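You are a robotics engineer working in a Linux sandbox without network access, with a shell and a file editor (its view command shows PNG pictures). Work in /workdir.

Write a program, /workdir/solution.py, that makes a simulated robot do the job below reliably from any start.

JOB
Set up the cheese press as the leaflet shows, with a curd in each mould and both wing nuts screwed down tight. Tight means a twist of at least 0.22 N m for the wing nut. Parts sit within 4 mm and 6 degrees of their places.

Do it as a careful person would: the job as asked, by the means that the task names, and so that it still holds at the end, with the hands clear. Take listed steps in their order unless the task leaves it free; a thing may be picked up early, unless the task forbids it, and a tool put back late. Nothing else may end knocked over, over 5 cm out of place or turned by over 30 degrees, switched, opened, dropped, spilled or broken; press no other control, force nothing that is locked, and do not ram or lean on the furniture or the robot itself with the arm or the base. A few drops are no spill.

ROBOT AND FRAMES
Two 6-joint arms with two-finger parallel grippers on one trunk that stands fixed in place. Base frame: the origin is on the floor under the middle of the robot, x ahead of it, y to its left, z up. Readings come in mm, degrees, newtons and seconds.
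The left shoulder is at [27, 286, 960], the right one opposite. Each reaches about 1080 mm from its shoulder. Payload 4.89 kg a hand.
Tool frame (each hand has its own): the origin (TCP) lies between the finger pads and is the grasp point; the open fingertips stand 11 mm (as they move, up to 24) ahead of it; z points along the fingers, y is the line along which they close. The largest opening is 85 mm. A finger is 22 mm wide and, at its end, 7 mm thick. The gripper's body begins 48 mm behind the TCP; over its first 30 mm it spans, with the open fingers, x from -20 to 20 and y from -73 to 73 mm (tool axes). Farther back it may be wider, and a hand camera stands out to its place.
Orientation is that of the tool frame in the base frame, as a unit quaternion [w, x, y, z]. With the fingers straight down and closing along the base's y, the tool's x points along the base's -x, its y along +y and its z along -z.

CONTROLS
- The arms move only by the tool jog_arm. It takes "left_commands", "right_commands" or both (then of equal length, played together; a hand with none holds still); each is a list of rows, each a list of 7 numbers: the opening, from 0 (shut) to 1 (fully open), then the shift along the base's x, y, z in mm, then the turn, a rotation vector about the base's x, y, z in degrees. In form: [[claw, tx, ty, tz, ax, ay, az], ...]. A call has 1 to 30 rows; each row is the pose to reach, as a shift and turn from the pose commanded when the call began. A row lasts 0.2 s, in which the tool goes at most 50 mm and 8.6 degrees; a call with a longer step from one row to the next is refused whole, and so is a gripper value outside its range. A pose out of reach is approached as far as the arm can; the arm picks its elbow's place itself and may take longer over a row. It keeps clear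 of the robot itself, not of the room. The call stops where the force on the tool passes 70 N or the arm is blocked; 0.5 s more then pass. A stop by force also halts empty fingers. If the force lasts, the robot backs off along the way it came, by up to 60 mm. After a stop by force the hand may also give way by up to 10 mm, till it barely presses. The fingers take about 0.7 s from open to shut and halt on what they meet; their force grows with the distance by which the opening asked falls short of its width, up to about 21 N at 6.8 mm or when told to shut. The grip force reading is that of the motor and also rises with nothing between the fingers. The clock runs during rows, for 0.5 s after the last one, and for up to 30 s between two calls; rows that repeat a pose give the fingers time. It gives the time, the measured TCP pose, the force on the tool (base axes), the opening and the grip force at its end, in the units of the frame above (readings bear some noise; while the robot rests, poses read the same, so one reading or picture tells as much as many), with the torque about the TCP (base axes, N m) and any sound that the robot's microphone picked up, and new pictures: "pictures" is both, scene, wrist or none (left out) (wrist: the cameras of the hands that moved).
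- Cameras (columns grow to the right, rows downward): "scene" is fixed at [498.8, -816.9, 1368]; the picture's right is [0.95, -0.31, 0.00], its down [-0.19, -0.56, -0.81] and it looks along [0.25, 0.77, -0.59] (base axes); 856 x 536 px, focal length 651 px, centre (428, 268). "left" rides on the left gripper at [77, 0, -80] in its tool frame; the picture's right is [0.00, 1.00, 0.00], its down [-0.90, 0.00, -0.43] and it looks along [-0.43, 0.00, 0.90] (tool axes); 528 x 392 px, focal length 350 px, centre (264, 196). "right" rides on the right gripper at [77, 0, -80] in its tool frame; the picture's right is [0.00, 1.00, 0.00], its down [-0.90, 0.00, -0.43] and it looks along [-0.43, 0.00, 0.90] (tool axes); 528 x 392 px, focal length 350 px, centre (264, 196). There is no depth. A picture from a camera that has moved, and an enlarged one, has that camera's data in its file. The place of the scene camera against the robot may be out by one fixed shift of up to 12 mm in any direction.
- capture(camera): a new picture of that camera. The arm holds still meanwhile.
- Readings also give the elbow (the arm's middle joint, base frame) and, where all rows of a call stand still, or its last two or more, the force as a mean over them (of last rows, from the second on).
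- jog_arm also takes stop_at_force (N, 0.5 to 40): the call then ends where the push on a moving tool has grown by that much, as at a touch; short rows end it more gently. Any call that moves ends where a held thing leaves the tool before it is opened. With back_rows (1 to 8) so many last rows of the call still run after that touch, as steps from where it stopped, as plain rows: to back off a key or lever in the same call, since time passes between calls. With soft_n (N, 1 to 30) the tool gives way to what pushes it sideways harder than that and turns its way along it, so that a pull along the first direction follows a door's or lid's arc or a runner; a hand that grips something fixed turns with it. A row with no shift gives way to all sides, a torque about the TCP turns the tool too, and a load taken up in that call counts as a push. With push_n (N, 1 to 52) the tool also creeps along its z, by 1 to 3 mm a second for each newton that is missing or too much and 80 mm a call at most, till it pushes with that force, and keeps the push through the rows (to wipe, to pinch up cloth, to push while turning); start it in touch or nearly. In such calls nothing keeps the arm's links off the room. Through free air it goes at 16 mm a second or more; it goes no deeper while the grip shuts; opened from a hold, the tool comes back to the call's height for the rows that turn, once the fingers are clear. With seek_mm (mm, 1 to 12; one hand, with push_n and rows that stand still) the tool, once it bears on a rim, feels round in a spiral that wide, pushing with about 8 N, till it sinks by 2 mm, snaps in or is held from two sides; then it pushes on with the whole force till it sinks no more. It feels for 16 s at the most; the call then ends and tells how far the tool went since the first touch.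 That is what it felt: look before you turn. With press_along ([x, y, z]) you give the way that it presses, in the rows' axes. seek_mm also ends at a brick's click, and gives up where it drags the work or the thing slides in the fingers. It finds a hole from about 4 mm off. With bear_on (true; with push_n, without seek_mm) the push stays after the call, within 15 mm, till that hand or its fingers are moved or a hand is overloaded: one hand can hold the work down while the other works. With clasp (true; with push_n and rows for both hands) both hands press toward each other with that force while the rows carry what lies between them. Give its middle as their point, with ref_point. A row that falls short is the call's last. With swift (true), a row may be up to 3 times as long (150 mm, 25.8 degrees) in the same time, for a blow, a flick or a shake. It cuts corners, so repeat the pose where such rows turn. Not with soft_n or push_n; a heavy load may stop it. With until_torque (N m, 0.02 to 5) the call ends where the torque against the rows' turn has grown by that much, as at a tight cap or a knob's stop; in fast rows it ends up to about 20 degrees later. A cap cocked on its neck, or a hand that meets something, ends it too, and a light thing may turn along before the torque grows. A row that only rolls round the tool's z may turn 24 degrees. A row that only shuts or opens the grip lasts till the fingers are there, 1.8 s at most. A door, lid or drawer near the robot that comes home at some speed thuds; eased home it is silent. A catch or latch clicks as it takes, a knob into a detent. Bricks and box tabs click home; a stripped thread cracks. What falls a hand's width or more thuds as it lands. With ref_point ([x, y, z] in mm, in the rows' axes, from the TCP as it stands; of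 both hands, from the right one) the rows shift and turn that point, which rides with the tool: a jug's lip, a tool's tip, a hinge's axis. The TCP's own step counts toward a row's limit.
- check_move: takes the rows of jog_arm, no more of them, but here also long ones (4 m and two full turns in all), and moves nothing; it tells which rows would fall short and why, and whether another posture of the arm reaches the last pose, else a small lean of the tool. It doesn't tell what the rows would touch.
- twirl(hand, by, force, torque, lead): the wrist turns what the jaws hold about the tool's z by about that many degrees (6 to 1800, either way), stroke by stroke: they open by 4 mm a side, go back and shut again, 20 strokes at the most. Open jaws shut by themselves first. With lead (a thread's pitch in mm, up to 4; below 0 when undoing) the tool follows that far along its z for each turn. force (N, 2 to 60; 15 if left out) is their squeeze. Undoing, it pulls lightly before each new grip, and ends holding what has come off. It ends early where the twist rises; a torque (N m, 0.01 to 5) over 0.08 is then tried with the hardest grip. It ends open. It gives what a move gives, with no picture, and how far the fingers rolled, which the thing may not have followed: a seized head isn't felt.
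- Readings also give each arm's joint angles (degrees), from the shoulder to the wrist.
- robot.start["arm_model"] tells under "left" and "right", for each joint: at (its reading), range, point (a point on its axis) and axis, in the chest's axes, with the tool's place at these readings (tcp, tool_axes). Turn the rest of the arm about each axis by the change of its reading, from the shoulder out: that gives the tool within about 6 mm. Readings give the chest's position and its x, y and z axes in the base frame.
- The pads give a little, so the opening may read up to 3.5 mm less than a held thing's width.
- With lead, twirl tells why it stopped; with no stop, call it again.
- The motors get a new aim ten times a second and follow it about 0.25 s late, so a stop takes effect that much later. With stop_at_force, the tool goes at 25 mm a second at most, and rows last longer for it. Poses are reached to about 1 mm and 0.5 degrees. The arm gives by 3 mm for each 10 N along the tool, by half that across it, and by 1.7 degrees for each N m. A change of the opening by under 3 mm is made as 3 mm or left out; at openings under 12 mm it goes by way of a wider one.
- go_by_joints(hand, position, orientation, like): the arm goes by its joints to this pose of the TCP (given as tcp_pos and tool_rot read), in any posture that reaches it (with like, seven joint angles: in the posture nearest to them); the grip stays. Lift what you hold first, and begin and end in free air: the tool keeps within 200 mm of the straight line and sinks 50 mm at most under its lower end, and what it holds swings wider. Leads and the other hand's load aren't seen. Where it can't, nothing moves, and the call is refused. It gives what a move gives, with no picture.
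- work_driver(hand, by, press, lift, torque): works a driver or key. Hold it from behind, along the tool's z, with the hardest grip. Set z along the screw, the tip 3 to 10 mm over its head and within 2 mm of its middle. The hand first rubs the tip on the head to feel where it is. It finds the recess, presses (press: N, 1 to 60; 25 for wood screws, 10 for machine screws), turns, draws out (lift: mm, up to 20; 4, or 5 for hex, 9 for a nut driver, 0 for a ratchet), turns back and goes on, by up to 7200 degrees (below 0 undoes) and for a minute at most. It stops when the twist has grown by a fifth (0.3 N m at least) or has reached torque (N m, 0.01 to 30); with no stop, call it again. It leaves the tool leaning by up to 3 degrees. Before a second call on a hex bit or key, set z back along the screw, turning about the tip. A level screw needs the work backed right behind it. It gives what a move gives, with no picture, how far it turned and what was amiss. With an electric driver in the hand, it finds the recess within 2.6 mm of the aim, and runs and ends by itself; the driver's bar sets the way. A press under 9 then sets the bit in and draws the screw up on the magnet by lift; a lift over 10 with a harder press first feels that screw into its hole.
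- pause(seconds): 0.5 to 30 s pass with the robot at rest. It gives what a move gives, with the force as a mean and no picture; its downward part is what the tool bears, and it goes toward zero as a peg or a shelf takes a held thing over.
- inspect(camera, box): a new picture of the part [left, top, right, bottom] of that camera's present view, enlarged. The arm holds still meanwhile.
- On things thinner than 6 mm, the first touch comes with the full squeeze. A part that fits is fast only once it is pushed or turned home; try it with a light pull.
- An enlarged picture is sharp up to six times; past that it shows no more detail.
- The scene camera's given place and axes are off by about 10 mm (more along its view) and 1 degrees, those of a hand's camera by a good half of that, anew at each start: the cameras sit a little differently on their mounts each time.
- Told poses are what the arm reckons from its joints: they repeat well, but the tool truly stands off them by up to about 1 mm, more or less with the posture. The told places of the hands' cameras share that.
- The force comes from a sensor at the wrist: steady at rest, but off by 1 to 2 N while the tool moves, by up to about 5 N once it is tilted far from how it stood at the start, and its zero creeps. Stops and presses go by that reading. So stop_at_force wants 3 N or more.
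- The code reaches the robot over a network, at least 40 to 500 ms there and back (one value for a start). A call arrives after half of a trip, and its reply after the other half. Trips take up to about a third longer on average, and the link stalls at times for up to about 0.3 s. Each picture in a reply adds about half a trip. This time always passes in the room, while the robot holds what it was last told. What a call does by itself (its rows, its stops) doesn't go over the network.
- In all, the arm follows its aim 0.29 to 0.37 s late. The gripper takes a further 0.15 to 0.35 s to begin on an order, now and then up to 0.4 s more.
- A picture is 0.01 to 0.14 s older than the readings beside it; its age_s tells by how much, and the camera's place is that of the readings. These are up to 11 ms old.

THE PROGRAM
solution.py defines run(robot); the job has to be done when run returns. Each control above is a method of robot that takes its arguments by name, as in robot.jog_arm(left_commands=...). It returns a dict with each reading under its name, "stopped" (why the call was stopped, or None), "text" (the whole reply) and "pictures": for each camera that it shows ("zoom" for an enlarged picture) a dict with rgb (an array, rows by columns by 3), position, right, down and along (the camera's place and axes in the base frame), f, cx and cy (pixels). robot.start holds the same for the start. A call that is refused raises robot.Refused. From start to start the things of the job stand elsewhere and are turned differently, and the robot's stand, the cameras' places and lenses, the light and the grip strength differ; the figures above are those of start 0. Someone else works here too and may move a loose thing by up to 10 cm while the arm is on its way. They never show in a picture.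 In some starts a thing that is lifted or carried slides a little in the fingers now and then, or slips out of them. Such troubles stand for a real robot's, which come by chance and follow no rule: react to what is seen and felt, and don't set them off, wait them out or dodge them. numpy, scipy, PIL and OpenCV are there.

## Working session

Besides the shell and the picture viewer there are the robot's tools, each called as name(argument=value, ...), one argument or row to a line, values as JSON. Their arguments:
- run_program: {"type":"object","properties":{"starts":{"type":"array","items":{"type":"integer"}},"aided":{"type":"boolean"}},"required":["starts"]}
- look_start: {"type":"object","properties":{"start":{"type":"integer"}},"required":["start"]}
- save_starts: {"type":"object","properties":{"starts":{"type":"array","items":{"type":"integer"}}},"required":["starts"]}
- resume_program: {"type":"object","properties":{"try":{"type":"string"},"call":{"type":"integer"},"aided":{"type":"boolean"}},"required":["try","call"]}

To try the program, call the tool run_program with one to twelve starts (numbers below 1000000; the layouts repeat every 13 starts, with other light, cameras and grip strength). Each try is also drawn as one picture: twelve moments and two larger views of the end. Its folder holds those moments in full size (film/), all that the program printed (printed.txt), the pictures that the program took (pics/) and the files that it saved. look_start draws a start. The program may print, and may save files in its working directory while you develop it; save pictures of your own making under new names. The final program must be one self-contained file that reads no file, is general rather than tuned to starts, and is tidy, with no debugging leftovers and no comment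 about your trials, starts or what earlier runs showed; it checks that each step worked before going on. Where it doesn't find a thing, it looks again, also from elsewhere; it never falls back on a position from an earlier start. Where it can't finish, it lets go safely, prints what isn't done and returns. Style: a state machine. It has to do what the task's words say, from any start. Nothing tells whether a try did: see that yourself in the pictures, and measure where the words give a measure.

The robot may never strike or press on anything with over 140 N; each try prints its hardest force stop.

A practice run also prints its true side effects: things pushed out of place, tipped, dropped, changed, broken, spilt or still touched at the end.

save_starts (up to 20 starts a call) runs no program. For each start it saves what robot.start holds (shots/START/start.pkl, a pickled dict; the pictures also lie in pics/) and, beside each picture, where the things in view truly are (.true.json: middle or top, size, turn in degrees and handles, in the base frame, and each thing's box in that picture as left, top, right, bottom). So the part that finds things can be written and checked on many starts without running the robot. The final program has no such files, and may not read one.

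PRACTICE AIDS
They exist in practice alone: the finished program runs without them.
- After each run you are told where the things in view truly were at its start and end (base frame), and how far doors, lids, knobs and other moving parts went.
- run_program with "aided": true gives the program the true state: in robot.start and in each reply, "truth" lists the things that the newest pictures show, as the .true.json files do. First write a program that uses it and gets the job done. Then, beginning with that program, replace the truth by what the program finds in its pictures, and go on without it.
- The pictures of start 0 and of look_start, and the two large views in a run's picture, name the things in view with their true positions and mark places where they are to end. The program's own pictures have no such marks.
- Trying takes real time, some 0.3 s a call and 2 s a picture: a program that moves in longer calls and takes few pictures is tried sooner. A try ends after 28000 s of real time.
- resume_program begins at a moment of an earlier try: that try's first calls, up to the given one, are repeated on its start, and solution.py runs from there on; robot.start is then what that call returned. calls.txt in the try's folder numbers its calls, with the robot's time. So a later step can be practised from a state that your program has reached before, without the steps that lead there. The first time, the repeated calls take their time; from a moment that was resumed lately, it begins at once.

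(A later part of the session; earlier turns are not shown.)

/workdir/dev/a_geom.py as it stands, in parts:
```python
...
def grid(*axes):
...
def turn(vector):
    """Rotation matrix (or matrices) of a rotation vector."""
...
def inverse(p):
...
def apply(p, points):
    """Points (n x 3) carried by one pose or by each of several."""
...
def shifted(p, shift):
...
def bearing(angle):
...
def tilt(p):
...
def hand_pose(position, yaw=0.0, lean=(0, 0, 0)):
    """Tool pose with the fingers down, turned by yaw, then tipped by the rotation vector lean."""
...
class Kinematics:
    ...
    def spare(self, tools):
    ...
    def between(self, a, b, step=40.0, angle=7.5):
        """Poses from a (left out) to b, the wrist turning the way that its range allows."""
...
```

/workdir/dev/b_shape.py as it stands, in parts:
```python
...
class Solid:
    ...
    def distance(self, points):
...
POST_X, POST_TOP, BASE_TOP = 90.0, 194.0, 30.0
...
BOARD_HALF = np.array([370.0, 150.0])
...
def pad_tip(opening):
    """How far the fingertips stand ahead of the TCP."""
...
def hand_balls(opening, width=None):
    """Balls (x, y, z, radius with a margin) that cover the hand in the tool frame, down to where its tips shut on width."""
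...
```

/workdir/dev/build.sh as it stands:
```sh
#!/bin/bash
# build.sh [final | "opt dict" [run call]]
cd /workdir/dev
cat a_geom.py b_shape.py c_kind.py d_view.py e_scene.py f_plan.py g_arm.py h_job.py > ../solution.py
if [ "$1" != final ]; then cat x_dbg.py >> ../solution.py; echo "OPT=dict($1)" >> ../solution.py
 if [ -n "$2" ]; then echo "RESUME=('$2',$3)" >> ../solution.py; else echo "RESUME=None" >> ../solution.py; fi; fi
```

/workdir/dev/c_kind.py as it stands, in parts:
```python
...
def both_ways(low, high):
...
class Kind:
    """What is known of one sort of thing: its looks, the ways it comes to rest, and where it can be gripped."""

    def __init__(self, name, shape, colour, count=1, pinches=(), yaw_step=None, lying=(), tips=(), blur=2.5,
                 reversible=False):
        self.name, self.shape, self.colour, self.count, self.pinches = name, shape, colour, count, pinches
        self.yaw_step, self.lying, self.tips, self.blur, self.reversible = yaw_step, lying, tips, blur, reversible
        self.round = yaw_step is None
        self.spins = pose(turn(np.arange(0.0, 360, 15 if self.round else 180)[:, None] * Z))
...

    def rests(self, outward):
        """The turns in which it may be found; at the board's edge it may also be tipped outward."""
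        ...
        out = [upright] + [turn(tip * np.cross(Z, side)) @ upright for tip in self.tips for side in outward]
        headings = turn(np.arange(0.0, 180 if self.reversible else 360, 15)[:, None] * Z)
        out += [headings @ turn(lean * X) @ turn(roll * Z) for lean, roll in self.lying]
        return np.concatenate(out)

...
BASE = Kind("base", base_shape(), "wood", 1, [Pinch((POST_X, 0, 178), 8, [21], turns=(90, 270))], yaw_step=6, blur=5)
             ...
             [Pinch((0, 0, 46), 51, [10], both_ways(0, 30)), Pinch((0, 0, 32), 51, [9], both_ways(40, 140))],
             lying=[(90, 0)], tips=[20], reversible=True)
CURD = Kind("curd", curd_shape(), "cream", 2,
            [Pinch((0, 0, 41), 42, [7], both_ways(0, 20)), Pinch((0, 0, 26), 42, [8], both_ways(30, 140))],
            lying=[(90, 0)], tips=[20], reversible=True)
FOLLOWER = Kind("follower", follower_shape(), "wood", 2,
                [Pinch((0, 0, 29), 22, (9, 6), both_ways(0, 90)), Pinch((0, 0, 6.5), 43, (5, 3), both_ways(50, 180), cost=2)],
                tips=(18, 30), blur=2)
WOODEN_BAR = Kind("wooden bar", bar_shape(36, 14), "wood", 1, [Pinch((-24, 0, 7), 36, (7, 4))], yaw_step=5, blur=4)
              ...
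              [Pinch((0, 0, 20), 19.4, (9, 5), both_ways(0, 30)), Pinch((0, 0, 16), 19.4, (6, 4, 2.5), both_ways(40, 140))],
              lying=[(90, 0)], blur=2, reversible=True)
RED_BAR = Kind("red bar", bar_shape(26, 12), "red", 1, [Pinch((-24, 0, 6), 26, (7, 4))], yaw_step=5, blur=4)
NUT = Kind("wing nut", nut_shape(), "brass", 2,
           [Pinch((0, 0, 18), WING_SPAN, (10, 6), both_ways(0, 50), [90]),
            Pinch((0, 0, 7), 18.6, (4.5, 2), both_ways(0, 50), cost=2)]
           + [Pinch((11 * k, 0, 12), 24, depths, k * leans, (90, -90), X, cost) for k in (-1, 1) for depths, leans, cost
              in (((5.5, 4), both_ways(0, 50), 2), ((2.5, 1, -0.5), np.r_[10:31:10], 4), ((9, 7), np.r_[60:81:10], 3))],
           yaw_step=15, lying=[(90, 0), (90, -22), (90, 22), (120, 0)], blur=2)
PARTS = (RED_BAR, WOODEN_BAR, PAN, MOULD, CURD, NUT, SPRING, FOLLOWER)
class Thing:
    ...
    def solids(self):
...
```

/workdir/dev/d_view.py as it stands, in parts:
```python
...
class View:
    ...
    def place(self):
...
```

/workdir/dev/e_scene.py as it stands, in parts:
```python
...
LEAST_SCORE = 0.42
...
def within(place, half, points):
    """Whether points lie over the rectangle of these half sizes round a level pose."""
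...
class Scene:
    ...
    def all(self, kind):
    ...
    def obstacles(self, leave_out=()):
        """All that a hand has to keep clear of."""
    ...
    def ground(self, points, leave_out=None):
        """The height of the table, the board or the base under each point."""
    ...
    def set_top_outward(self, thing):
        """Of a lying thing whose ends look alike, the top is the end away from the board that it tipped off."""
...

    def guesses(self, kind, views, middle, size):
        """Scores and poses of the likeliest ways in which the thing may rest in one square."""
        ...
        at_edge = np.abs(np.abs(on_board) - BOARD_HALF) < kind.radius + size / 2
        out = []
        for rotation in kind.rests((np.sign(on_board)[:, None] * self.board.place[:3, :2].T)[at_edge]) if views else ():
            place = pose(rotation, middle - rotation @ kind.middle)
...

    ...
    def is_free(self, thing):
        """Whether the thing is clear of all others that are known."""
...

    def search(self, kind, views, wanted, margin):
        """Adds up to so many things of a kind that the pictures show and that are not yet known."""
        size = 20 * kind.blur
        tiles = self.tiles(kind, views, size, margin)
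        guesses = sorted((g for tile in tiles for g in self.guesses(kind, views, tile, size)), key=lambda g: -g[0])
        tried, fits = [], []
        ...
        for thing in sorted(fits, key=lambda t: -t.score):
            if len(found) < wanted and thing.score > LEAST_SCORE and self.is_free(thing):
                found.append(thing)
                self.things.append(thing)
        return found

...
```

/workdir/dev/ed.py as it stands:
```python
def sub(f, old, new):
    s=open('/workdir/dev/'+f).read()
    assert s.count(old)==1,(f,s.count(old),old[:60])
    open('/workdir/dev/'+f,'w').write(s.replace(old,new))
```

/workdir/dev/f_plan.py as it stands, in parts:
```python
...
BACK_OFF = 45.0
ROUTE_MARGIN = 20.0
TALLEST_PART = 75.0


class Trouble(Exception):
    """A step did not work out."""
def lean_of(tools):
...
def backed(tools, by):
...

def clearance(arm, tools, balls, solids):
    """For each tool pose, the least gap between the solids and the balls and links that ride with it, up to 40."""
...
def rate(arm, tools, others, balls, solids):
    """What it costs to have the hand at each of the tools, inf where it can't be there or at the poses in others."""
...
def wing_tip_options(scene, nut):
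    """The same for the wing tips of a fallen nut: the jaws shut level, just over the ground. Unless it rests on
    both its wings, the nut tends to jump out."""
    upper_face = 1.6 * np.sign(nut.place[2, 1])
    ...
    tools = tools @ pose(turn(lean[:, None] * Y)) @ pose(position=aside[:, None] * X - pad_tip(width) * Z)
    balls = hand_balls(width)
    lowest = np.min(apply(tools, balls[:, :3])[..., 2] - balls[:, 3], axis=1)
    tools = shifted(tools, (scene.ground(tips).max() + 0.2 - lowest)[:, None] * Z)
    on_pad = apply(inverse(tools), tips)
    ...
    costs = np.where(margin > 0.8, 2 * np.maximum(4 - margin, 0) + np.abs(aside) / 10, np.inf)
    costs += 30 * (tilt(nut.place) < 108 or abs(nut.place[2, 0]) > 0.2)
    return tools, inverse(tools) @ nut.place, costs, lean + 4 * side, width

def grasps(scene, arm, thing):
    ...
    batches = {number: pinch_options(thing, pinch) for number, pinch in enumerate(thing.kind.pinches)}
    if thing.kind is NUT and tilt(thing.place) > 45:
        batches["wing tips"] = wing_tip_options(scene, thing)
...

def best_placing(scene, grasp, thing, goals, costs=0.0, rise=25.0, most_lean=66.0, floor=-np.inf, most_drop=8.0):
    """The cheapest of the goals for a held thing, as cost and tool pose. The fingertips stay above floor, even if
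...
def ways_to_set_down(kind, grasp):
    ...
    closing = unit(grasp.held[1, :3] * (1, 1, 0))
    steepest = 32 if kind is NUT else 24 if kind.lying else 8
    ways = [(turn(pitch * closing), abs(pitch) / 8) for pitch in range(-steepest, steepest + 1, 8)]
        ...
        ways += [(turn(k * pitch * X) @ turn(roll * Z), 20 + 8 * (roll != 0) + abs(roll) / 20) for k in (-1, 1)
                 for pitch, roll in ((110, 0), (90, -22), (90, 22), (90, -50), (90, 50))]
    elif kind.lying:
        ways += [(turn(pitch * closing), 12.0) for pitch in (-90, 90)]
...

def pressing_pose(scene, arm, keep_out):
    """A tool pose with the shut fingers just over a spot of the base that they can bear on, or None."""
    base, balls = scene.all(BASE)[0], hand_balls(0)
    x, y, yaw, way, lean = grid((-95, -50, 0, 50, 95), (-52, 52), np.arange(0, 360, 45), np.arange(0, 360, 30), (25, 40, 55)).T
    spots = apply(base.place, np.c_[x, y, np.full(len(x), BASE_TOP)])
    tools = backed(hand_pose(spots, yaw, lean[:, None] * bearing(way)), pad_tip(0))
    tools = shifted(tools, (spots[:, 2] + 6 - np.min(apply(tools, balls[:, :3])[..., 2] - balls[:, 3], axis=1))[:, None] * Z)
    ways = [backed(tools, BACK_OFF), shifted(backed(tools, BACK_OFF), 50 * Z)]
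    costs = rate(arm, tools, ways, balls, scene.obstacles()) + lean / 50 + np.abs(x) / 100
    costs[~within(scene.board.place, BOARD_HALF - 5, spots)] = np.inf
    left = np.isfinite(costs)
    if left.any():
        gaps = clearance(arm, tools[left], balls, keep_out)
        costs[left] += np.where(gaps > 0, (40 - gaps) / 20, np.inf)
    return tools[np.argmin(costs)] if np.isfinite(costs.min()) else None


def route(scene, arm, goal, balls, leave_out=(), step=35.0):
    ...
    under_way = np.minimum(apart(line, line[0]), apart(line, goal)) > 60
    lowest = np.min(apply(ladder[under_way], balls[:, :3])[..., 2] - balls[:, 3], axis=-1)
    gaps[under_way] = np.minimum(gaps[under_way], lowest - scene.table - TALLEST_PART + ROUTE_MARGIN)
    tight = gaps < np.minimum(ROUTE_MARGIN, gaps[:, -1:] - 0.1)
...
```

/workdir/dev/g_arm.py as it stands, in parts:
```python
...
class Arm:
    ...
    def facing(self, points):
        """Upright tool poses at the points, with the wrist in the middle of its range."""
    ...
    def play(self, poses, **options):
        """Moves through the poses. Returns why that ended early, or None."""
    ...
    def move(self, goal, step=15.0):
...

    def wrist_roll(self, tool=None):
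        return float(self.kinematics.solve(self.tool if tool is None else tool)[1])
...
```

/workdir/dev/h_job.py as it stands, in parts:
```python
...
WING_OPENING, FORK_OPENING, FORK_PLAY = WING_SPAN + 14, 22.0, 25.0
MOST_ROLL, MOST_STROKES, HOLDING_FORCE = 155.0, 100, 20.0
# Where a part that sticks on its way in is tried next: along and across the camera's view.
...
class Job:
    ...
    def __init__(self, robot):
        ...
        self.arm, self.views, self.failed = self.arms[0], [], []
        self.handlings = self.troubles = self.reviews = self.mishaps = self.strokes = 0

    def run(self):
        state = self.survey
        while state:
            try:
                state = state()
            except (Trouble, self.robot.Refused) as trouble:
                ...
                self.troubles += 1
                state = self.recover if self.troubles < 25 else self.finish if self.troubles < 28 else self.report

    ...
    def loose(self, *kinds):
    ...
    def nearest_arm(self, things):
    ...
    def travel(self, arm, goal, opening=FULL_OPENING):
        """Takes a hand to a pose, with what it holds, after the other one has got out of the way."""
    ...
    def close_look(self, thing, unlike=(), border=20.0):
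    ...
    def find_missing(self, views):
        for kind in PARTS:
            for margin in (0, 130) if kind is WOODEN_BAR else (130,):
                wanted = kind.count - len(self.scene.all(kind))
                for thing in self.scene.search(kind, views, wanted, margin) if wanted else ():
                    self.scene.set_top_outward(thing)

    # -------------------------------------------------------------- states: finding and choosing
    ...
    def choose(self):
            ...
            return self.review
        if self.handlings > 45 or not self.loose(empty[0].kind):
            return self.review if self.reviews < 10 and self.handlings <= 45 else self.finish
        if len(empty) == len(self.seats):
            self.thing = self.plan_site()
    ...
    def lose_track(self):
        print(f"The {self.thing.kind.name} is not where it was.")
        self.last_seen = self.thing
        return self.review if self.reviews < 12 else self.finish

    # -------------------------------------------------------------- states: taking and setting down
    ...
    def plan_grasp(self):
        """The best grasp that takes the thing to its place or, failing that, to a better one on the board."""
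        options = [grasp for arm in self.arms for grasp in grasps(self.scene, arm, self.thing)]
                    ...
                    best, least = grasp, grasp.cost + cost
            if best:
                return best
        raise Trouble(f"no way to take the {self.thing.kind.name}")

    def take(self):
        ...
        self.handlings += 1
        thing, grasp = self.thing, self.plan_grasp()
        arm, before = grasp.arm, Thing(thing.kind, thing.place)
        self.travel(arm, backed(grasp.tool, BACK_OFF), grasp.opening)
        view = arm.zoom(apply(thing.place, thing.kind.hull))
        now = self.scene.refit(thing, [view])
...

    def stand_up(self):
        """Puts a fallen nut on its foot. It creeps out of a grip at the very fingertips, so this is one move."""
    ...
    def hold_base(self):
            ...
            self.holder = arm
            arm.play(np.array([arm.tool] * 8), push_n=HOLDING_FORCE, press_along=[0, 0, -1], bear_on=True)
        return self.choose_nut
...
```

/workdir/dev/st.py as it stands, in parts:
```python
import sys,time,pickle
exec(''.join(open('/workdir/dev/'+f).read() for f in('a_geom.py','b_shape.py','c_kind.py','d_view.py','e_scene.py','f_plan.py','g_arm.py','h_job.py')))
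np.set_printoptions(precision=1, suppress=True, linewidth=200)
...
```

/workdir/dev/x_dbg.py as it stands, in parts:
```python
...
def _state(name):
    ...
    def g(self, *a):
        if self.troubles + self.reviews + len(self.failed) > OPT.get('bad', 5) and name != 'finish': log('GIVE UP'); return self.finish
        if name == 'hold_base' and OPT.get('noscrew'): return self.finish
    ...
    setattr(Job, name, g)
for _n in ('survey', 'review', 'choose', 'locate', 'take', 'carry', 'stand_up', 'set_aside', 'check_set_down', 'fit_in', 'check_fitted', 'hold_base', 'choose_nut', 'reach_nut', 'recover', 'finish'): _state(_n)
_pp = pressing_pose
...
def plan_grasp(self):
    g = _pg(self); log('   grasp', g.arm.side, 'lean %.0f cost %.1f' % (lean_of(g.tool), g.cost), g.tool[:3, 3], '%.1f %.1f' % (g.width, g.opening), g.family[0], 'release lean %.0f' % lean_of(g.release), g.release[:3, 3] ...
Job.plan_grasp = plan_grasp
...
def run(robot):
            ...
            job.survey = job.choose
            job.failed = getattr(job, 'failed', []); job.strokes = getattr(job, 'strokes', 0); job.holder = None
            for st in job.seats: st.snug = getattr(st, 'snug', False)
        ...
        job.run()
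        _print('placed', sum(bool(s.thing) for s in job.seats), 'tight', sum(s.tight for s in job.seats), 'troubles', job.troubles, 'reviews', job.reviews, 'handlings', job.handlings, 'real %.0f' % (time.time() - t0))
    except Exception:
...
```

```bash
cd /workdir/dev; sed -n 149,300p b_shape.py
```

```text
# ---------------------------------------------------------------- the things of the job

POST_X, POST_TOP, BASE_TOP = 90.0, 194.0, 30.0
POCKET_X, PAN_FLOOR, WING_SPAN = 31.5, 3.0, 42.0
BOARD_THICKNESS, RAIL_HEIGHT = 12.0, 9.0
BOARD_HALF = np.array([370.0, 150.0])
BASE_HALF = np.array([115.0, 65.0])


def base_shape():
    s = Shape(6)
    s.slab(229.5, 129.5, 2, 26.8)
    s.rectangle(143.4, 75.4, 33.1)
    s.rectangle(131.4, 64.3, 33.1)
    for x in (-POST_X, POST_X):
        s.ring(9.15, 31.4, x)
        s.ring(3.05, POST_TOP, x)
        s.barrel(3.7, 34, 146, x)
        s.barrel(4.1, 146, POST_TOP - 1, x)
    s.paint_grid(np.linspace(-105, 105, 8), (-55, -45, 45, 55), BASE_TOP, Z)
    return s


def post_shape():
    """The upper end of a post, its origin under it at the foot of the base."""
    s = Shape(1.5)
    s.ring(3.05, POST_TOP)
    s.barrel(4.1, 150, POST_TOP - 1)
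    return s


def board_shape():
    s = Shape(12)
    s.solids += [block((x - 5, x + 5), (-15, 135), (BOARD_THICKNESS, BOARD_THICKNESS + RAIL_HEIGHT)) for x in (200, 310)]
    for k in (-1, 1):
        s.line((-355, k * 149.6, 11.4), (355, k * 149.6, 11.4))
        s.line((k * 369.6, -135, 11.4), (k * 369.6, 135, 11.4))
    return s


def leaflet_shape():
    s = Shape(12)
    s.loop([(-210, -96, 2), (210, -96, 2), (210, 27, 264), (-210, 27, 264)])
    s.solids.append(Solid(pose(turn(-25 * X), (0, -31, 132)), (210, 3, 147)))
    s.paint([(x, -96 + 0.47 * z, z) for x in np.linspace(-204, 204, 12) for z in (6, 40, 90, 140)], -Y + 0.47 * Z)
    return s


def pan_shape():
    s = Shape(4)
    s.rectangle(125.2, 58.9, 16.2)
    s.solids += [block((-62.5, 62.5), (-29.5, 29.5), (0, PAN_FLOOR)), block((-4.5, 4.5), (-29.5, 29.5), (0, 14))]
    for k in (-1, 1):
        for x in (4.8, 58.6):
            s.line((k * x, -24, 14.2), (k * x, 24, 14.2))
        s.solids += [block((-62.5, 62.5), (k * 27, k * 29.5), (0, 14)), block((k * 59, k * 62.5), (-29.5, 29.5), (0, 14))]
    s.paint_grid((-50, -32, -14, 14, 32, 50), (-16, 0, 16), 8, Z)
    return s


def mould_shape():
    s = Shape(3)
    s.barrel(25.5, 0, 57, bore=22.2)
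    s.ring(25.5, 0)
    s.ring(25.5, 57.4)
    s.ring(22.2, 57.2, facing=Z)
    s.ring(22.2, 0, facing=-Z)
    s.paint_barrel(25, (12, 24, 36, 48))
    s.paint_disc(24, 57.5, Z, 16)
    return s


def curd_shape():
    s = Shape(3)
    s.barrel(21, 3, 45)
    s.solids.append(rod(18, 0, 48))
    for z, outer in ((3, 0), (45, 48)):
        s.ring(21, z)
        s.ring(18, outer)
    s.paint_barrel(20, (10, 24, 38))
    s.paint_disc(12, 48, Z)
    s.paint_disc(12, 0, -Z)
    return s


def follower_shape():
    s = Shape(2.5)
    s.barrel(21.5, 1, 12.2)
    s.barrel(11, 12.2, 37.2)
    s.ring(21.5, 1)
    s.ring(21.5, 12.2)
    s.ring(11, 37.2)
    s.paint_disc(17, 13, Z, 12)
    s.paint_disc(7, 38, Z, 6)
    s.paint_disc(14, 0, -Z)
    s.paint_barrel(10.5, (27,))
    return s


def spring_shape():
    s = Shape(2)
    s.barrel(9.6, 1.5, 28.5)
    s.ring(9.6, 1.5)
    s.ring(9.6, 28.5)
    s.ring(6.9, 28.7, facing=Z)
    s.ring(6.9, 1.3, facing=-Z)
    s.paint_barrel(8.5, (5, 12, 18, 25))
    s.paint_disc(8, 29, Z)
    return s


def bar_shape(width, thickness):
    s = Shape(4)
    s.slab(216, width, 0, thickness)
    s.solids = [block((-108, 108), (-width / 2, width / 2), (0, thickness - 2))]
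    for x in (-POST_X, POST_X):
        s.ring(4.7, thickness - 2, x)
    s.paint_grid(np.linspace(-75, 75, 9), (-width / 4, width / 4), thickness, Z)
    s.paint_grid((-102, 102), (-width / 4, width / 4), thickness, Z)
    return s


def nut_shape():
    s = Shape(1.6)
    s.barrel(9.3, 0, 11)
    s.ring(9.4, 0)
    s.ring(9.2, 11.1)
    s.ring(4.2, 12, facing=Z)
    s.ring(5.2, 0, facing=-Z)
    wing = [(9.5, 3.2), (15.9, 6.0), (20.9, 16.0), (19.9, 23.8), (13.0, 23.8), (7.5, 13.0)]
    for k in (-1, 1):
        s.solids.append(Solid(pose(turn(k * 25 * Y), (k * 14.5, 0, 14.4)), (4.0, 1.7, 8.5)))
        for side in (-1, 1):
            corners = [(k * x, side * 1.7, z) for x, z in wing]
            for a, b in zip(corners, corners[1:]):
                s.line(a, b, side * Y + 0.12 * Z)
            s.paint([(k * x, side * 1.7, z) for x, z in ((13, 8), (12, 13), (17, 14), (15, 18), (17, 21))], side * Y)
    s.paint_barrel(8.5, (6,))
    s.paint(7.3 * bearing(np.arange(0.0, 360, 30)) + 11 * Z, Z)
    return s


def pad_shape():
    """The crisp edges of the open fingers, in the tool frame."""
    s = Shape(1.5)
    for k in (-1, 1):
        s.line((11.2, k * 44.05, -24), (11.2, k * 44.05, 6))
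        s.line((11.2, k * 49.2, -24), (11.2, k * 49.2, 2))
        s.line((11.2, k * 44.6, -26.5), (11.2, k * 48.8, -26.5))
        s.line((10.1, k * 43.6, 9), (10.1, k * 48.8, 9))
        s.line((6, k * 42.6, 10.95), (-6, k * 42.6, 10.95))
        s.line((-10.65, k * 42.6, 5), (-10.65, k * 42.6, -20))
```

```bash
cd /workdir/dev; cat d_view.py
```

```text
# ---------------------------------------------------------------- pictures and edge fitting

MOUNT = pose(turn(-25.44 * Y) @ turn(90 * Z), (77, 0, -80))


# Bounds on ln(red / green), ln(green / blue) and brightness, after the colour cast is taken out.
COLOURS = {
    "blue": ((-0.5, -0.12), (-0.5, -0.08), (25, 220)),
    "wood": ((0.06, 0.48), (0.17, 0.68), (45, 300)),
    "white": ((-0.08, 0.07), (-0.08, 0.15), (90, 300)),
    "cream": ((-0.05, 0.12), (0.05, 0.5), (80, 300)),
    "red": ((0.55, 3.0), (-0.3, 0.4), (25, 220)),
    "brass": ((-0.05, 0.6), (0.55, 4.0), (25, 300)),
    "steel": ((-0.12, 0.14), (-0.13, 0.14), (0, 170)),
}


class Camera:
    """How a camera truly sits, as a correction to its told pose, and the gains that undo its colour cast."""

    def __init__(self):
        self.fix, self.gain = np.eye(4), np.ones(3)

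    def balance(self, views):
        """Sets the gains so that the blue board and the wooden table get their usual hues."""
        pixels = np.vstack([view.rgb[::4, ::4].reshape(-1, 3) for view in views]).astype(float)
        red, blue = pixels[:, 0], pixels[:, 2]
        board, table = pixels[(blue > 1.25 * red) & (blue > 50)], pixels[(red > 1.5 * blue) & (red > 150)]
        if min(len(board), len(table)) > 100:
            gain = np.sqrt((64, 88, 120) / np.median(board, 0) * (205, 160, 100) / np.median(table, 0))
            self.gain = gain / gain.mean()


def sample(image, pixels):
    return cv2.remap(image, np.ascontiguousarray(pixels, np.float32), None, cv2.INTER_LINEAR)


class View:
    """One picture, with the tool pose and opening at which a hand camera took it."""

    def __init__(self, picture, camera, opening=None):
        self.rgb, self.camera = picture["rgb"], camera
        self.f, self.centre = picture["f"], np.array([picture["cx"], picture["cy"]]) - 0.5
        axes = np.array([picture["right"], picture["down"], picture["along"]], float).T
        self.told = pose(Rotation.from_matrix(axes).as_matrix(), picture["position"])
        self.tool = self.told @ inverse(MOUNT)
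        self.size = np.array(self.rgb.shape[1::-1])
        self.gripper = [] if opening is None else [solid.moved(self.tool) for solid in finger_solids(opening)]
        self.cache = {}

    @property
    def place(self):
        return self.told @ self.camera.fix

    @property
    def eye(self):
        return self.place[:3, 3]

    def project(self, points):
        """Pixels and depths of points in the base frame."""
        place = self.place
        local = (points - place[:3, 3]) @ place[:3, :3]
        depth = np.maximum(local[..., 2], 1.0)
        return self.centre + self.f * local[..., :2] / depth[..., None], depth

    def sweep(self, points, shifts):
        """Pixels of every point under every shift."""
        place = self.place
        points, shifts = np.float32((points - place[:3, 3]) @ place[:3, :3]), np.float32(shifts @ place[:3, :3])
        x, y, depth = (points[:, k] + shifts[:, k, None] for k in range(3))
        scale = np.float32(self.f) / np.maximum(depth, 1)
        return cv2.merge([x * scale + np.float32(self.centre[0]), y * scale + np.float32(self.centre[1])])

    def inside(self, pixels, border=2):
        return np.all((pixels >= border) & (pixels <= self.size - 1 - border), axis=-1)

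    def blurred(self, sigma):
        sigma = 0.7 * 1.6 ** max(0, round(np.log(sigma / 0.7) / np.log(1.6)))
        if sigma not in self.cache:
            self.cache[sigma] = cv2.GaussianBlur(self.rgb.astype(np.float32), (0, 0), sigma)
        return self.cache[sigma]

    def free(self):
        """A picture that is 1 where the gripper is not in the way."""
        if "free" not in self.cache:
            spots = np.stack(np.meshgrid(*(np.arange(1.5, n, 4) for n in self.size)), -1)
            rays = np.dstack([(spots - self.centre) / self.f, np.ones(spots.shape[:2])]).reshape(-1, 3)
            covered = hidden(apply(self.place, 200 * rays), self.eye, self.gripper, 2.0).reshape(spots.shape[:2])
            self.cache["free"] = cv2.resize(1 - covered.astype(np.float32), tuple(self.size))
        return self.cache["free"]

    def tint(self, colour):
        """A picture of how well each pixel has that colour, from 0 to 1."""
        if colour not in self.cache:
            red, green, blue = np.moveaxis(self.blurred(0.7) * self.camera.gain.astype(np.float32) + 8, 2, 0)
            values = np.log(red / green), np.log(green / blue), (red + green + blue) / 3
            self.cache[colour] = np.prod([np.clip(0.5 + np.minimum(v - low, high - v) / soft, 0, 1) for v, (low, high), soft
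                                          in zip(values, COLOURS[colour], (0.05, 0.06, 30))], axis=0)
        return self.cache[colour]

    def grain(self, blur):
        """A smaller picture of which way the edges run within blur pixels (as a doubled angle), and its scale."""
        level = max(0, round(np.log(blur / 1.6) / np.log(1.5)))
        if ("grain", level) not in self.cache:
            scale = 1.5 ** -int(level)
            small = cv2.resize(self.blurred(0.7), None, fx=scale, fy=scale, interpolation=cv2.INTER_AREA)
            across, down = (cv2.Sobel(np.log(small + 30), -1, k, 1 - k, scale=1 / 8) for k in (1, 0))
            xx, yy, xy = ((a * b).sum(2) for a, b in ((across, across), (down, down), (across, down)))
            field = np.dstack([xx - yy, 2 * xy]) / (xx + yy + 0.07 ** 2)[..., None]
            self.cache["grain", level] = 1.3 * cv2.GaussianBlur(field, (0, 0), 1.3), scale
        return self.cache["grain", level]

    def edge_match(self, shape, place, shifts, blur, fingers=True):
        """For each shift of a shape: how many of its edge points lie on edges, and how many are in sight."""
        points, tangents = shape.outline(apply(inverse(place), self.eye))
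        every = 1 + len(points) // 60
        points, tangents = apply(place, points[::every]), tangents[::every] @ place[:3, :3].T
        pixels, depth = self.project(points)
        x, y = unit(self.project(points + tangents)[0] - pixels).T
        field, scale = self.grain(blur * self.f / depth.mean())
        pixels = self.sweep(points, shifts)
        seen = sample(self.free(), pixels) if fingers else self.inside(pixels)
        field = sample(field, (pixels + 0.5) * scale - 0.5)
        return np.array([(field[..., 0] * seen) @ (y * y - x * x) - (field[..., 1] * seen) @ (2 * x * y), seen.sum(1)]) / len(x)

    def colour_match(self, shape, colour, place, shifts, blockers=()):
        """For each shift of a shape: how much of its skin has the colour, and how much is in sight."""
        eye = apply(inverse(place), self.eye)
        points = apply(place, shape.skin[np.sum(shape.skin_facing * unit(eye - shape.skin), 1) > 0.25])
        points = points[~hidden(points, self.eye, blockers, 1.0)]
        if not len(points):
            return np.zeros((2, len(shifts)))
        pixels = self.sweep(points, shifts)
        seen = sample(self.free(), pixels)
        return np.array([np.sum(sample(self.tint(colour), pixels) * seen, 1), np.sum(seen, 1)])

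    def outline(self, shape, place, blockers=(), fingers=True):
        """The edge points of a shape that this picture can show: points, pixels, normals and depths."""
        points, tangents = shape.outline(apply(inverse(place), self.eye))
        points, tangents = apply(place, points), tangents @ place[:3, :3].T
        pixels, depth = self.project(points)
        along = self.project(points + 0.5 * tangents)[0] - pixels
        keep = self.inside(pixels, 3) & (np.linalg.norm(along, axis=1) * depth / self.f > 0.1)
        keep[keep] = ~hidden(points[keep], self.eye, blockers, 1.0)
        if fingers:
            keep[keep] = ~hidden(points[keep], self.eye, self.gripper, 1.0)
        return points[keep], pixels[keep], unit(along[keep, ::-1] * (1, -1)), depth[keep]

    def nearest_edges(self, pixels, normals, reach):
        """Offset (pixels) and strength (0 to 1) of the best edge within reach along each normal."""
        step = reach / 6
        offsets = np.arange(-8, 9) * step
        spots = pixels[:, None] + offsets[:, None] * normals[:, None]
        image, aside = self.blurred(0.9 * step), max(1.2, step) * normals[:, None, ::-1] * (1, -1)
        profile = sum(cv2.remap(image, (spots + k * aside).astype(np.float32), None, cv2.INTER_CUBIC,
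                                borderMode=cv2.BORDER_REPLICATE) for k in (-1, 0, 1)) / 3
        slope = np.linalg.norm(profile[:, 2:] - profile[:, :-2], axis=2) * max(1.0, 0.8 / step)
        left, middle, right = slope[:, :-2], slope[:, 1:-1], slope[:, 2:]
        strength = np.where((middle >= left) & (middle > right), middle ** 2 / (middle ** 2 + 14.0 ** 2), 0)
        best = np.argmax(strength * middle ** 0.25 * np.exp(-(offsets[2:-2] / reach) ** 2), axis=1)
        pick = np.arange(len(pixels)), best
        bend = np.minimum(left[pick] - 2 * middle[pick] + right[pick], -1e-6)
        return offsets[2:-2][best] + step * np.clip(0.5 * (left[pick] - right[pick]) / bend, -1, 1), strength[pick]

    def measure(self, shape, place, reach, blockers=(), fingers=True):
        """How far (mm) each edge lies from where it is expected, and how that depends on a shift of its point."""
        points, pixels, normals, depth = self.outline(shape, place, blockers, fingers)
        if len(points) < 4:
            return None
        pixel = np.median(depth) / self.f
        offset, strength = self.nearest_edges(pixels, normals, max(reach / pixel, 1.8))
        slant = -np.sum(normals * (pixels - self.centre), axis=1) / self.f
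        gradient = np.c_[normals, slant] @ self.place[:3, :3].T
        return points, gradient, offset * depth / self.f, strength, max(reach, 1.8 * pixel), pixel


def nudge(place, step, about):
    return shifted(turned_about(place, step[3:], about), step[:3])


def motion_rows(points, gradient, about):
    """Change of each edge's offset with a shift and with a turn about a point."""
    return np.c_[gradient, np.radians(np.cross(points - about, gradient))]


def robust_step(rows, offsets, weights, reach, stiffness, pull):
    """Least squares with outliers left out and a prior: stiffness (matrix) times the step wants to be pull."""
    step = np.zeros(rows.shape[1])
    for width in (1.5, 1.0, 0.7, 0.5):
        w = weights * np.maximum(1 - ((offsets - rows @ step) / (width * reach)) ** 2, 0) ** 2
        information = (rows.T * w) @ rows + stiffness
        step = np.linalg.solve(information, (rows.T * w) @ offsets + pull)
    return step, information


class Fit:
    """A fitted pose, the share of its edges that were found, how many were looked for, and its spread."""

    def __init__(self, place, support=0.0, count=0, spread=np.full(6, np.inf)):
        self.place, self.support, self.count, self.spread = place, support, count, spread


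FLAT = (20, 20, 1.0, 0.02, 0.02, 20)
FREE = (20, 20, 20, 20, 20, 20)


def fit(shape, guess, views, slack=FREE, reaches=(3.0, 2.0, 1.2, 0.8), blockers=(), axes=np.eye(3)):
    """Moves a shape until its edges lie on those in the pictures. slack is how far it may stray, along axes."""
    frame = np.kron(np.eye(2), axes)
    stiffness = frame @ np.diag(1 / np.square(np.array(slack, float))) @ frame.T
    place, result = guess, Fit(guess)
    middle = shape.points.mean(0)
    for reach in reaches:
        about = apply(place, middle)
        found = [m for m in (view.measure(shape, place, reach, blockers) for view in views) if m]
        if not found:
            return Fit(place)
        rows = np.vstack([motion_rows(m[0], m[1], about) for m in found])
        offsets, strength = (np.concatenate([m[k] for m in found]) for k in (2, 3))
        window, pixel = (np.concatenate([np.full(len(m[2]), m[k]) for m in found]) for k in (4, 5))
        strayed = np.r_[about - apply(guess, middle), turn_vector(place[:3, :3] @ guess[:3, :3].T)]
        weights = strength / (0.6 + pixel + 0.3 * reach) ** 2
        step, information = robust_step(rows, offsets, weights, window, stiffness, -stiffness @ strayed)
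        place = nudge(place, step, about)
        near = np.exp(-((offsets - rows @ step) / (0.5 + 0.6 * pixel)) ** 2)
        result = Fit(place, float(np.mean(strength * near)), len(offsets), np.sqrt(np.diag(np.linalg.inv(information))))
    return result


def calibrate_on_fingers(camera, views):
    """Finds how the camera is shifted on its mount from where the open fingers show."""
    camera.fix = np.eye(4)
    shifts = grid(np.arange(-14, 15, 1.5), np.arange(-14, 15, 1.5), np.arange(-20, 21, 2.5))
    score = sum(view.edge_match(PADS, view.tool, -shifts @ view.told[:3, :3].T, 0.8, False)[0] for view in views)
    camera.fix = pose(position=shifts[np.argmax(score)])
    adjust(views, [], (2.5, 1.5, 1.0))


def adjust(views, things, reaches):
    """Fits the cameras' mounts and the places of some level things together, on the open fingers and those things."""
    cameras = list(dict.fromkeys(view.camera for view in views))
    count = 6 * (len(cameras) + len(things))
    slack = np.array([10, 10, 10, 0.6, 0.6, 0.6] * len(cameras) + [20, 20, 20, 0.02, 0.02, 20] * len(things))
    for reach in reaches:
        parts = []
        for view in views:
            targets = [(view.measure(PADS, view.tool, reach / 2, fingers=False), 3.0, None)]
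            for k, thing in enumerate(things):
                targets.append((view.measure(thing.kind.shape, thing.place, reach), 0.3, k))
            for found, weight, k in targets:
                if found:
                    points, gradient, offsets, strength, window, pixel = found
                    rows = np.zeros((len(points), count // 6, 6))
                    rows[:, cameras.index(view.camera)] = (
                        -motion_rows(points, gradient, view.eye) @ np.kron(np.eye(2), view.place[:3, :3]))
                    if k is not None:
                        rows[:, len(cameras) + k] = motion_rows(points, gradient, things[k].place[:3, 3])
                    parts.append((rows.reshape(-1, count), offsets, weight * strength / (0.3 + pixel + 0.3 * reach) ** 2,
                                  np.full(len(points), window)))
        strayed = np.concatenate([np.r_[c.fix[:3, 3], turn_vector(c.fix[:3, :3])] for c in cameras] + [np.zeros(6 * len(things))])
        steps = robust_step(*map(np.concatenate, zip(*parts)), np.diag(slack ** -2.0), -strayed / slack ** 2)[0].reshape(-1, 6)
        for camera, step in zip(cameras, steps):
            camera.fix = camera.fix @ pose(turn(step[3:]), step[:3])
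        for thing, step in zip(things, steps[len(cameras):]):
            thing.place = nudge(thing.place, step, thing.place[:3, 3])
```

```bash
cd /workdir/dev; mkdir -p bak23; cp [a-hx]_*.py bak23/; cat > /tmp/e.py <<'E'
import sys; sys.path.insert(0,'/workdir/dev')
from ed import sub
# kinds
sub('c_kind.py','''    """What is known of one sort of thing: its looks, the ways it comes to rest, and where it can be gripped."""

    def __init__(self, name, shape, colour, count=1, pinches=(), yaw_step=None, lying=(), tips=(), blur=2.5,
                 reversible=False):
        self.name, self.shape, self.colour, self.count, self.pinches = name, shape, colour, count, pinches
        self.yaw_step, self.lying, self.tips, self.blur, self.reversible = yaw_step, lying, tips, blur, reversible
''','''    """What is known of one sort of thing: its looks, where it can be gripped, and the ways it comes to rest. The
    common ones (lying) and the rare ones (tumbled) are pairs of a tilt and a roll about its own axis."""

    def __init__(self, name, shape, colour, count=1, pinches=(), yaw_step=None, lying=(), tumbled=(), tips=(),
                 blur=2.5, reversible=False):
        self.name, self.shape, self.colour, self.count, self.pinches = name, shape, colour, count, pinches
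        self.yaw_step, self.lying, self.tumbled, self.tips = yaw_step, list(lying), list(tumbled), tips
        self.blur, self.reversible = blur, reversible
''')
sub('c_kind.py','def rests(self, outward):','def rests(self, outward, thorough):')
sub('c_kind.py','for lean, roll in self.lying]','for lean, roll in self.lying + thorough * self.tumbled]')
sub('c_kind.py','''           lying=[(90, 0)], tips=[20], reversible=True)
CURD''','''           lying=[(90, 0)], tumbled=[(20, 0), (70, 0)], tips=[20], reversible=True)
CURD''')
sub('c_kind.py','''           lying=[(90, 0)], tips=[20], reversible=True)
FOLLOWER''','''           lying=[(90, 0)], tumbled=[(20, 0), (70, 0)], tips=[20], reversible=True)
FOLLOWER''')
sub('c_kind.py','tips=(18, 30), blur=2)','tumbled=[(20, 0), (45, 0), (90, 0), (113, 0), (180, 0)], tips=(18, 30), blur=2)')
sub('c_kind.py','lying=[(90, 0)], blur=2, reversible=True)','lying=[(90, 0)], tumbled=[(30, 0), (65, 0)], blur=2, reversible=True)')
sub('c_kind.py','''in (((5.5, 4), both_ways(0, 50), 2), ((2.5, 1, -0.5), np.r_[10:31:10], 4), ((9, 7), np.r_[60:81:10], 3))],
           yaw_step=15, lying=[(90, 0), (90, -22), (90, 22), (120, 0)], blur=2)''','''in (((5.5, 4), both_ways(0, 50), 2), ((9, 7), np.r_[60:81:10], 3))],
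           yaw_step=15, lying=[(90, 0), (90, -22), (90, 22), (120, 0)], blur=2,
           tumbled=[(lean, roll) for lean in (65, 85, 105) for roll in (-50, -25, 0, 25, 50)] + [(180, 0)])''')
sub('c_kind.py','headings = turn(np.arange(0.0, 180 if self.reversible else 360, 15)[:, None] * Z)','headings = turn(np.arange(0.0, 360, 15)[:, None] * Z)')
# scene
sub('e_scene.py','def guesses(self, kind, views, middle, size):','def guesses(self, kind, views, middle, size, thorough):')
sub('e_scene.py','''        out = []
        for rotation in kind.rests((np.sign(on_board)[:, None] * self.board.place[:3, :2].T)[at_edge]) if views else ():''','''        outward, out = (np.sign(on_board)[:, None] * self.board.place[:3, :2].T)[at_edge], []
        for rotation in kind.rests(outward, thorough) if views else ():''')
sub('e_scene.py','def search(self, kind, views, wanted, margin):','def search(self, kind, views, wanted, margin, thorough=False):')
sub('e_scene.py','guesses = sorted((g for tile in tiles for g in self.guesses(kind, views, tile, size)), key=lambda g: -g[0])',
 'guesses = sorted((guess for tile in tiles for guess in self.guesses(kind, views, tile, size, thorough)),\n                         key=lambda guess: -guess[0])')
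sub('e_scene.py','''            if len(found) < wanted and thing.score > LEAST_SCORE and self.is_free(thing):
''','''            if len(found) < wanted and thing.score > LEAST_SCORE and self.is_free(thing):
                self.set_top_outward(thing)
''')
sub('x_dbg.py','''def search(self, kind, views, wanted, margin):
    out = _search(self, kind, views, wanted, margin)
    log('   search', kind.name, wanted,''','''def search(self, kind, views, wanted, margin, thorough=False):
    t0 = time.process_time(); out = _search(self, kind, views, wanted, margin, thorough)
    log('   search', kind.name, wanted, 'T' * thorough, '%.0fs' % (time.process_time() - t0),''')
sub('x_dbg.py',"'review', 'choose',","'review', 'look_nearby', 'drag', 'choose',")
sub('x_dbg.py',"g = _pg(self); log(","g = _pg(self); g and log(")
sub('x_dbg.py',"job.failed = getattr(job, 'failed', []);","job.failed = getattr(job, 'failed', []); job.steps = 0; job.losses = getattr(job, 'losses', 0); job.drags = getattr(job, 'drags', 0);")
sub('x_dbg.py',"self.troubles + self.reviews + len(self.failed) >","self.troubles + self.losses + self.reviews + self.drags >")
sub('x_dbg.py',"'reviews', job.reviews,","'reviews', job.reviews, 'losses', job.losses, 'drags', job.drags, 'failed', len(job.failed),")
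# plan
sub('f_plan.py','''    """The same for the wing tips of a fallen nut: the jaws shut level, just over the ground. Unless it rests on
    both its wings, the nut tends to jump out."""''','''    """The same for a nut that rests on both its wing tips: the jaws shut level, just over the ground."""''')
sub('f_plan.py',"    costs += 30 * (tilt(nut.place) < 108 or abs(nut.place[2, 0]) > 0.2)\n","")
sub('f_plan.py',"if thing.kind is NUT and tilt(thing.place) > 45:","if thing.kind is NUT and 108 < tilt(thing.place) < 135 and abs(thing.place[2, 0]) < 0.2:")
sub('f_plan.py',"((110, 0), (90, -22)","((118, 0), (90, -22)")
sub('f_plan.py',"steepest = 32 if kind is NUT else 24 if kind.lying else 8","steepest = 32 if kind is NUT else 24 if kind.tumbled else 8")
sub('f_plan.py',"    elif kind.lying:","    elif kind.tumbled:")
sub('f_plan.py',"floor=-np.inf, most_drop=8.0)","floor=-np.inf, most_drop=10.0)")
sub('f_plan.py','''def pressing_pose(scene, arm, keep_out):
    """A tool pose with the shut fingers just over a spot of the base that they can bear on, or None."""
    base, balls = scene.all(BASE)[0], hand_balls(0)
    x, y, yaw, way, lean = grid((-95, -50, 0, 50, 95), (-52, 52), np.arange(0, 360, 45), np.arange(0, 360, 30), (25, 40, 55)).T
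    spots = apply(base.place, np.c_[x, y, np.full(len(x), BASE_TOP)])
    tools = backed(hand_pose(spots, yaw, lean[:, None] * bearing(way)), pad_tip(0))
    tools = shifted(tools, (spots[:, 2] + 6 - np.min(apply(tools, balls[:, :3])[..., 2] - balls[:, 3], axis=1))[:, None] * Z)
    ways = [backed(tools, BACK_OFF), shifted(backed(tools, BACK_OFF), 50 * Z)]
    costs = rate(arm, tools, ways, balls, scene.obstacles()) + lean / 50 + np.abs(x) / 100
    costs[~within(scene.board.place, BOARD_HALF - 5, spots)] = np.inf
    left = np.isfinite(costs)
    if left.any():
        gaps = clearance(arm, tools[left], balls, keep_out)
        costs[left] += np.where(gaps > 0, (40 - gaps) / 20, np.inf)
    return tools[np.argmin(costs)] if np.isfinite(costs.min()) else None
''','''def touching_poses(arm, spots, leans, solids, way=np.zeros(3)):
    """Tool poses with the shut fingers just over one of the spots, and what each costs if it then moves by way."""
    spot, yaw, side, lean = grid(range(len(spots)), np.arange(0, 360, 45), np.arange(0, 360, 30), leans).T
    spots, balls = spots[spot.astype(int)], hand_balls(0)
    tools = backed(hand_pose(spots, yaw, lean[:, None] * bearing(side)), pad_tip(0))
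    tools = shifted(tools, (spots[:, 2] + 6 - lowest_point(tools, balls))[:, None] * Z)
    ways = [shifted(tools, way), backed(tools, BACK_OFF), shifted(backed(tools, BACK_OFF), 50 * Z)]
    return tools, rate(arm, tools, ways, balls, solids) + lean / 50


def pressing_pose(scene, arm, keep_out):
    """A tool pose from which the shut fingers can bear on the base where it lies on the board, or None."""
    base = scene.all(BASE)[0]
    spots = apply(base.place, grid((-95, -50, 0, 50, 95), (-52, 52), [BASE_TOP]))
    tools, costs = touching_poses(arm, spots, (25, 40, 55), scene.obstacles())
    tips = apply(tools, pad_tip(0) * Z)
    costs += np.abs(apply(inverse(base.place), tips)[:, 0]) / 100
    left = np.isfinite(costs) & within(scene.board.place, BOARD_HALF - 5, tips)
    gaps = np.zeros(len(tools))
    if left.any():
        gaps[left] = clearance(arm, tools[left], hand_balls(0), keep_out)
    costs += np.where(gaps > 0, (40 - gaps) / 20, np.inf)
    return tools[np.argmin(costs)] if np.isfinite(costs.min()) else None


def plan_drag(scene, arm, thing):
    """A tool pose from which the shut fingers can bear on a thing, and the way along which it gets more room."""
    kind, outline = thing.kind, apply(thing.place, thing.kind.hull)
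    spots = thing.middle + DRAG_LENGTH * bearing(np.arange(0, 360, 15))
    levels, rings = scene.ground(spots), scene.ground(spots[:, None] + (kind.radius + 12) * bearing(np.arange(0, 360, 10)))
    room = np.min([solid.distance(spots) for solid in scene.solids([thing]) + scene.board.solids()], axis=0) - kind.radius
    costs = 10 * np.mean(rings != levels[:, None], axis=1) + np.maximum(40 - room, 0) / 8
    costs += np.maximum(30 - arm.kinematics.spare(arm.facing(spots + 60 * Z)), 0) / 40
    costs[levels > outline[:, 2].min() + 5] = np.inf
    way = spots[np.argmin(costs)] - thing.middle
    top = np.r_[apply(thing.place, (0, 0, 7) if kind is NUT else kind.middle)[:2], outline[:, 2].max()]
    tools, costs = touching_poses(arm, top[None], (0, 15, 30, 45), scene.obstacles([thing]), way - 7 * Z)
    if not np.isfinite(costs.min()):
        raise Trouble(f"no way to take the {kind.name}")
    return tools[np.argmin(costs)], way
''')
sub('f_plan.py','TALLEST_PART = 75.0\n','TALLEST_PART = 75.0\nDRAG_LENGTH = 25.0\n')
sub('f_plan.py','''def clearance(arm, tools''','''def lowest_point(tools, balls):
    return np.min(apply(tools, balls[:, :3])[..., 2] - balls[:, 3], axis=-1)


def clearance(arm, tools''')
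sub('f_plan.py','''    balls = hand_balls(width)
    lowest = np.min(apply(tools, balls[:, :3])[..., 2] - balls[:, 3], axis=1)
    tools = shifted(tools, (scene.ground(tips).max() + 0.2 - lowest)[:, None] * Z)''','''    tools = shifted(tools, (scene.ground(tips).max() + 0.2 - lowest_point(tools, hand_balls(width)))[:, None] * Z)''')
sub('f_plan.py','''    lowest = np.min(apply(ladder[under_way], balls[:, :3])[..., 2] - balls[:, 3], axis=-1)
    gaps[under_way] = np.minimum(gaps[under_way], lowest - scene.table - TALLEST_PART + ROUTE_MARGIN)''','''    over_parts = lowest_point(ladder[under_way], balls) - scene.table - TALLEST_PART
    gaps[under_way] = np.minimum(gaps[under_way], over_parts + ROUTE_MARGIN)''')
# job
sub('h_job.py','''        self.handlings = self.troubles = self.reviews = self.mishaps = self.strokes = 0

    def run(self):
        state = self.survey
        while state:
            try:
                state = state()''','''        self.steps = self.handlings = self.drags = self.losses = self.reviews = 0
        self.troubles = self.mishaps = self.strokes = 0

    def run(self):
        state = self.survey
        while state:
            self.steps += 1
            try:
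                state = self.finish() if self.steps == MOST_STEPS else state()''')
sub('h_job.py','MOST_ROLL, MOST_STROKES, HOLDING_FORCE = 155.0, 100, 20.0','MOST_ROLL, HOLDING_FORCE, DRAGGING_FORCE = 155.0, 20.0, 4.0\nMOST_STEPS, MOST_HANDLINGS, MOST_REVIEWS, MOST_TROUBLES, MOST_STROKES = 900, 60, 14, 25, 100')
sub('h_job.py','''                state = self.recover if self.troubles < 25 else self.finish if self.troubles < 28 else self.report''','''                state = self.recover if self.troubles < MOST_TROUBLES and self.steps < MOST_STEPS else self.finish
                if self.troubles > MOST_TROUBLES + 2:
                    state = self.report''')
sub('h_job.py','''        for kind in PARTS:
            for margin in (0, 130) if kind is WOODEN_BAR else (130,):
                wanted = kind.count - len(self.scene.all(kind))
                for thing in self.scene.search(kind, views, wanted, margin) if wanted else ():
                    self.scene.set_top_outward(thing)
''','''        """Searches for the parts that are not known, first where and as they are likely to lie."""
        searches = [(kind, 130 * (kind is not WOODEN_BAR), False) for kind in PARTS] + [(kind, 130, True) for kind in PARTS]
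        for kind, margin, thorough in searches:
            wanted = kind.count - len(self.scene.all(kind))
            if wanted:
                self.scene.search(kind, views, wanted, margin, thorough)
''')
sub('h_job.py','''        if self.handlings > 45 or not self.loose(empty[0].kind):
            return self.review if self.reviews < 10 and self.handlings <= 45 else self.finish
''','''        if self.handlings > MOST_HANDLINGS:
            return self.finish
        if not self.loose(empty[0].kind):
            return self.review if self.reviews < MOST_REVIEWS else self.finish
''')
sub('h_job.py','''        self.last_seen = self.thing
        return self.review if self.reviews < 12 else self.finish
''','''        self.losses += 1
        return self.review if self.thing.kind is BASE or self.losses % 4 == 0 else self.look_nearby

    def look_nearby(self):
        """Searches for the thing round the place where it was, from three sides."""
        thing, views = self.thing, []
        for _ in range(3):
            views.append(self.close_look(thing, views, 110))
        self.scene.things.remove(thing)
        return self.choose if self.scene.search(thing.kind, views, 1, 200, True) else self.review
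''')
sub('h_job.py','''        print(f"The {self.thing.kind.name} is not where it was.")
''','''        print(f"The {self.thing.kind.name} is not where it was.")
        self.last_seen = self.thing
''')
sub('h_job.py','''            if best:
                return best
        raise Trouble(f"no way to take the {self.thing.kind.name}")
''','''            if best:
                return best
        return None
''')
sub('h_job.py','''failing that, to a better one on the board."""''','''failing that, to a better one on the board, or None."""''')
sub('h_job.py','''        thing, grasp = self.thing, self.plan_grasp()
''','''        thing, grasp = self.thing, self.plan_grasp()
        if not grasp:
            return self.drag
''')
sub('h_job.py','''    def stand_up(self):''','''    def drag(self):
        """Draws a small thing that can't be gripped where it lies to a place with more room."""
        thing, arm = self.thing, self.nearest_arm([self.thing])
        self.drags += 1
        if thing.kind.radius > 40:
            raise Trouble(f"no way to take the {thing.kind.name}")
        tool, way = plan_drag(self.scene, arm, thing)
        self.travel(arm, backed(tool, BACK_OFF), 0)
        arm.move(tool)
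        if arm.feel(shifted(tool, -14 * Z), 3, 14) is not None:
            arm.press(arm.kinematics.between(arm.tool, shifted(arm.tool, way), 2.5), DRAGGING_FORCE)
            thing.place = shifted(thing.place, way)
        arm.move(shifted(arm.tool, 30 * Z))
        self.last_seen = thing
        return self.look_nearby

    def stand_up(self):''')
sub('h_job.py',"arm.play(np.array([arm.tool] * 8), push_n=HOLDING_FORCE, press_along=[0, 0, -1], bear_on=True)","arm.press(np.array([arm.tool] * 8), HOLDING_FORCE, bear_on=True)")
sub('g_arm.py','''    def wrist_roll(''','''    def press(self, poses, force, **options):
        """Moves through the poses while it bears down with that force."""
        self.play(poses, push_n=force, press_along=[0, 0, -1], **options)

    def wrist_roll(''')
sub('d_view.py','FLAT = (20, 20, 1.0, 0.02, 0.02, 20)\n','')
E
python3 /tmp/e.py; grep -n "FLAT" *.py | grep -v "^t[0-9]" | head -3
cat > /tmp/a.py <<'E'
exec(open('st.py').read())
for run,call in (('023_start5',75),('023_start11',36),('023_start4',54),('023_start6',72),('023_start9',54)):
    import os
    calls=sorted(int(f[:-4]) for f in os.listdir('/workdir/runs/%s/st'%run)); call=min(calls,key=lambda c:abs(c-call))
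    j=state(run,call)
    for t in j.scene.all(NUT):
        j.thing,j.seat,j.site=t,j.seats[-1],None; t0=time.time()
        g=j.plan_grasp()
        print(run,call,apply(inverse(j.scene.board.place),t.middle),round(tilt(t.place)),g and (g.family,round(g.cost,1),round(lean_of(g.release)),round(tilt(g.release@g.held))),'%.1f'%(time.time()-t0))
        if not g:
            tool,way=plan_drag(j.scene,j.nearest_arm([t]),t); print('   drag',way,lean_of(tool),tool[:3,3]-t.middle)
E
OMP_NUM_THREADS=1 python3 /tmp/a.py
```

```text
x_id_old.py:26:def joint(make,params,free,groups,reaches,cams_free=True,slack=FLAT,fingers=True):
023_start5 75 [ 293.9 -119.9   19.5] 120 (('wing tips', np.float64(335.0)), np.float64(4.2), 63, 32) 2.5
023_start5 75 [174.1 160.5   9.2] 89 None 0.1
   drag [21.7 12.5  0. ] 15.0 [-6.  -4.9 42.8]
023_start11 34 [278.8 -81.5  21.7] 90 ((2, np.int64(32)), np.float64(4.3), 28, 118) 3.5
023_start11 34 [226.9 165.7   8.5] 89 None 0.1
   drag [ 17.7 -17.7   0. ] 15.0 [-4.7  0.8 42.6]
023_start4 54 [ 266.2 -117.6   22.1] 91 ((2, np.int64(32)), np.float64(2.8), 28, 118) 4.0
023_start4 54 [180.8 -67.7  21.6] 89 ((2, np.int64(33)), np.float64(2.9), 28, 118) 2.3
023_start6 72 [228.1 148.3  22. ] 88 ((2, np.int64(35)), np.float64(5.3), 30, 118) 2.0
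023_start6 72 [ 233.8 -118.8   19.6] 120 (('wing tips', np.float64(320.0)), np.float64(5.8), 56, 24) 2.1
023_start9 54 [292.2 -42.6  21.5] 88 ((2, np.int64(32)), np.float64(3.2), 28, 118) 3.2
023_start9 54 [233.8 -33.2  22.2] 89 ((2, np.int64(33)), np.float64(4.8), 28, 118) 3.6
```

```bash
cd /workdir/dev; ./build.sh "bad=12"; python3 -c "import ast;ast.parse(open('/workdir/solution.py').read())"
```

```text
(no output)
```

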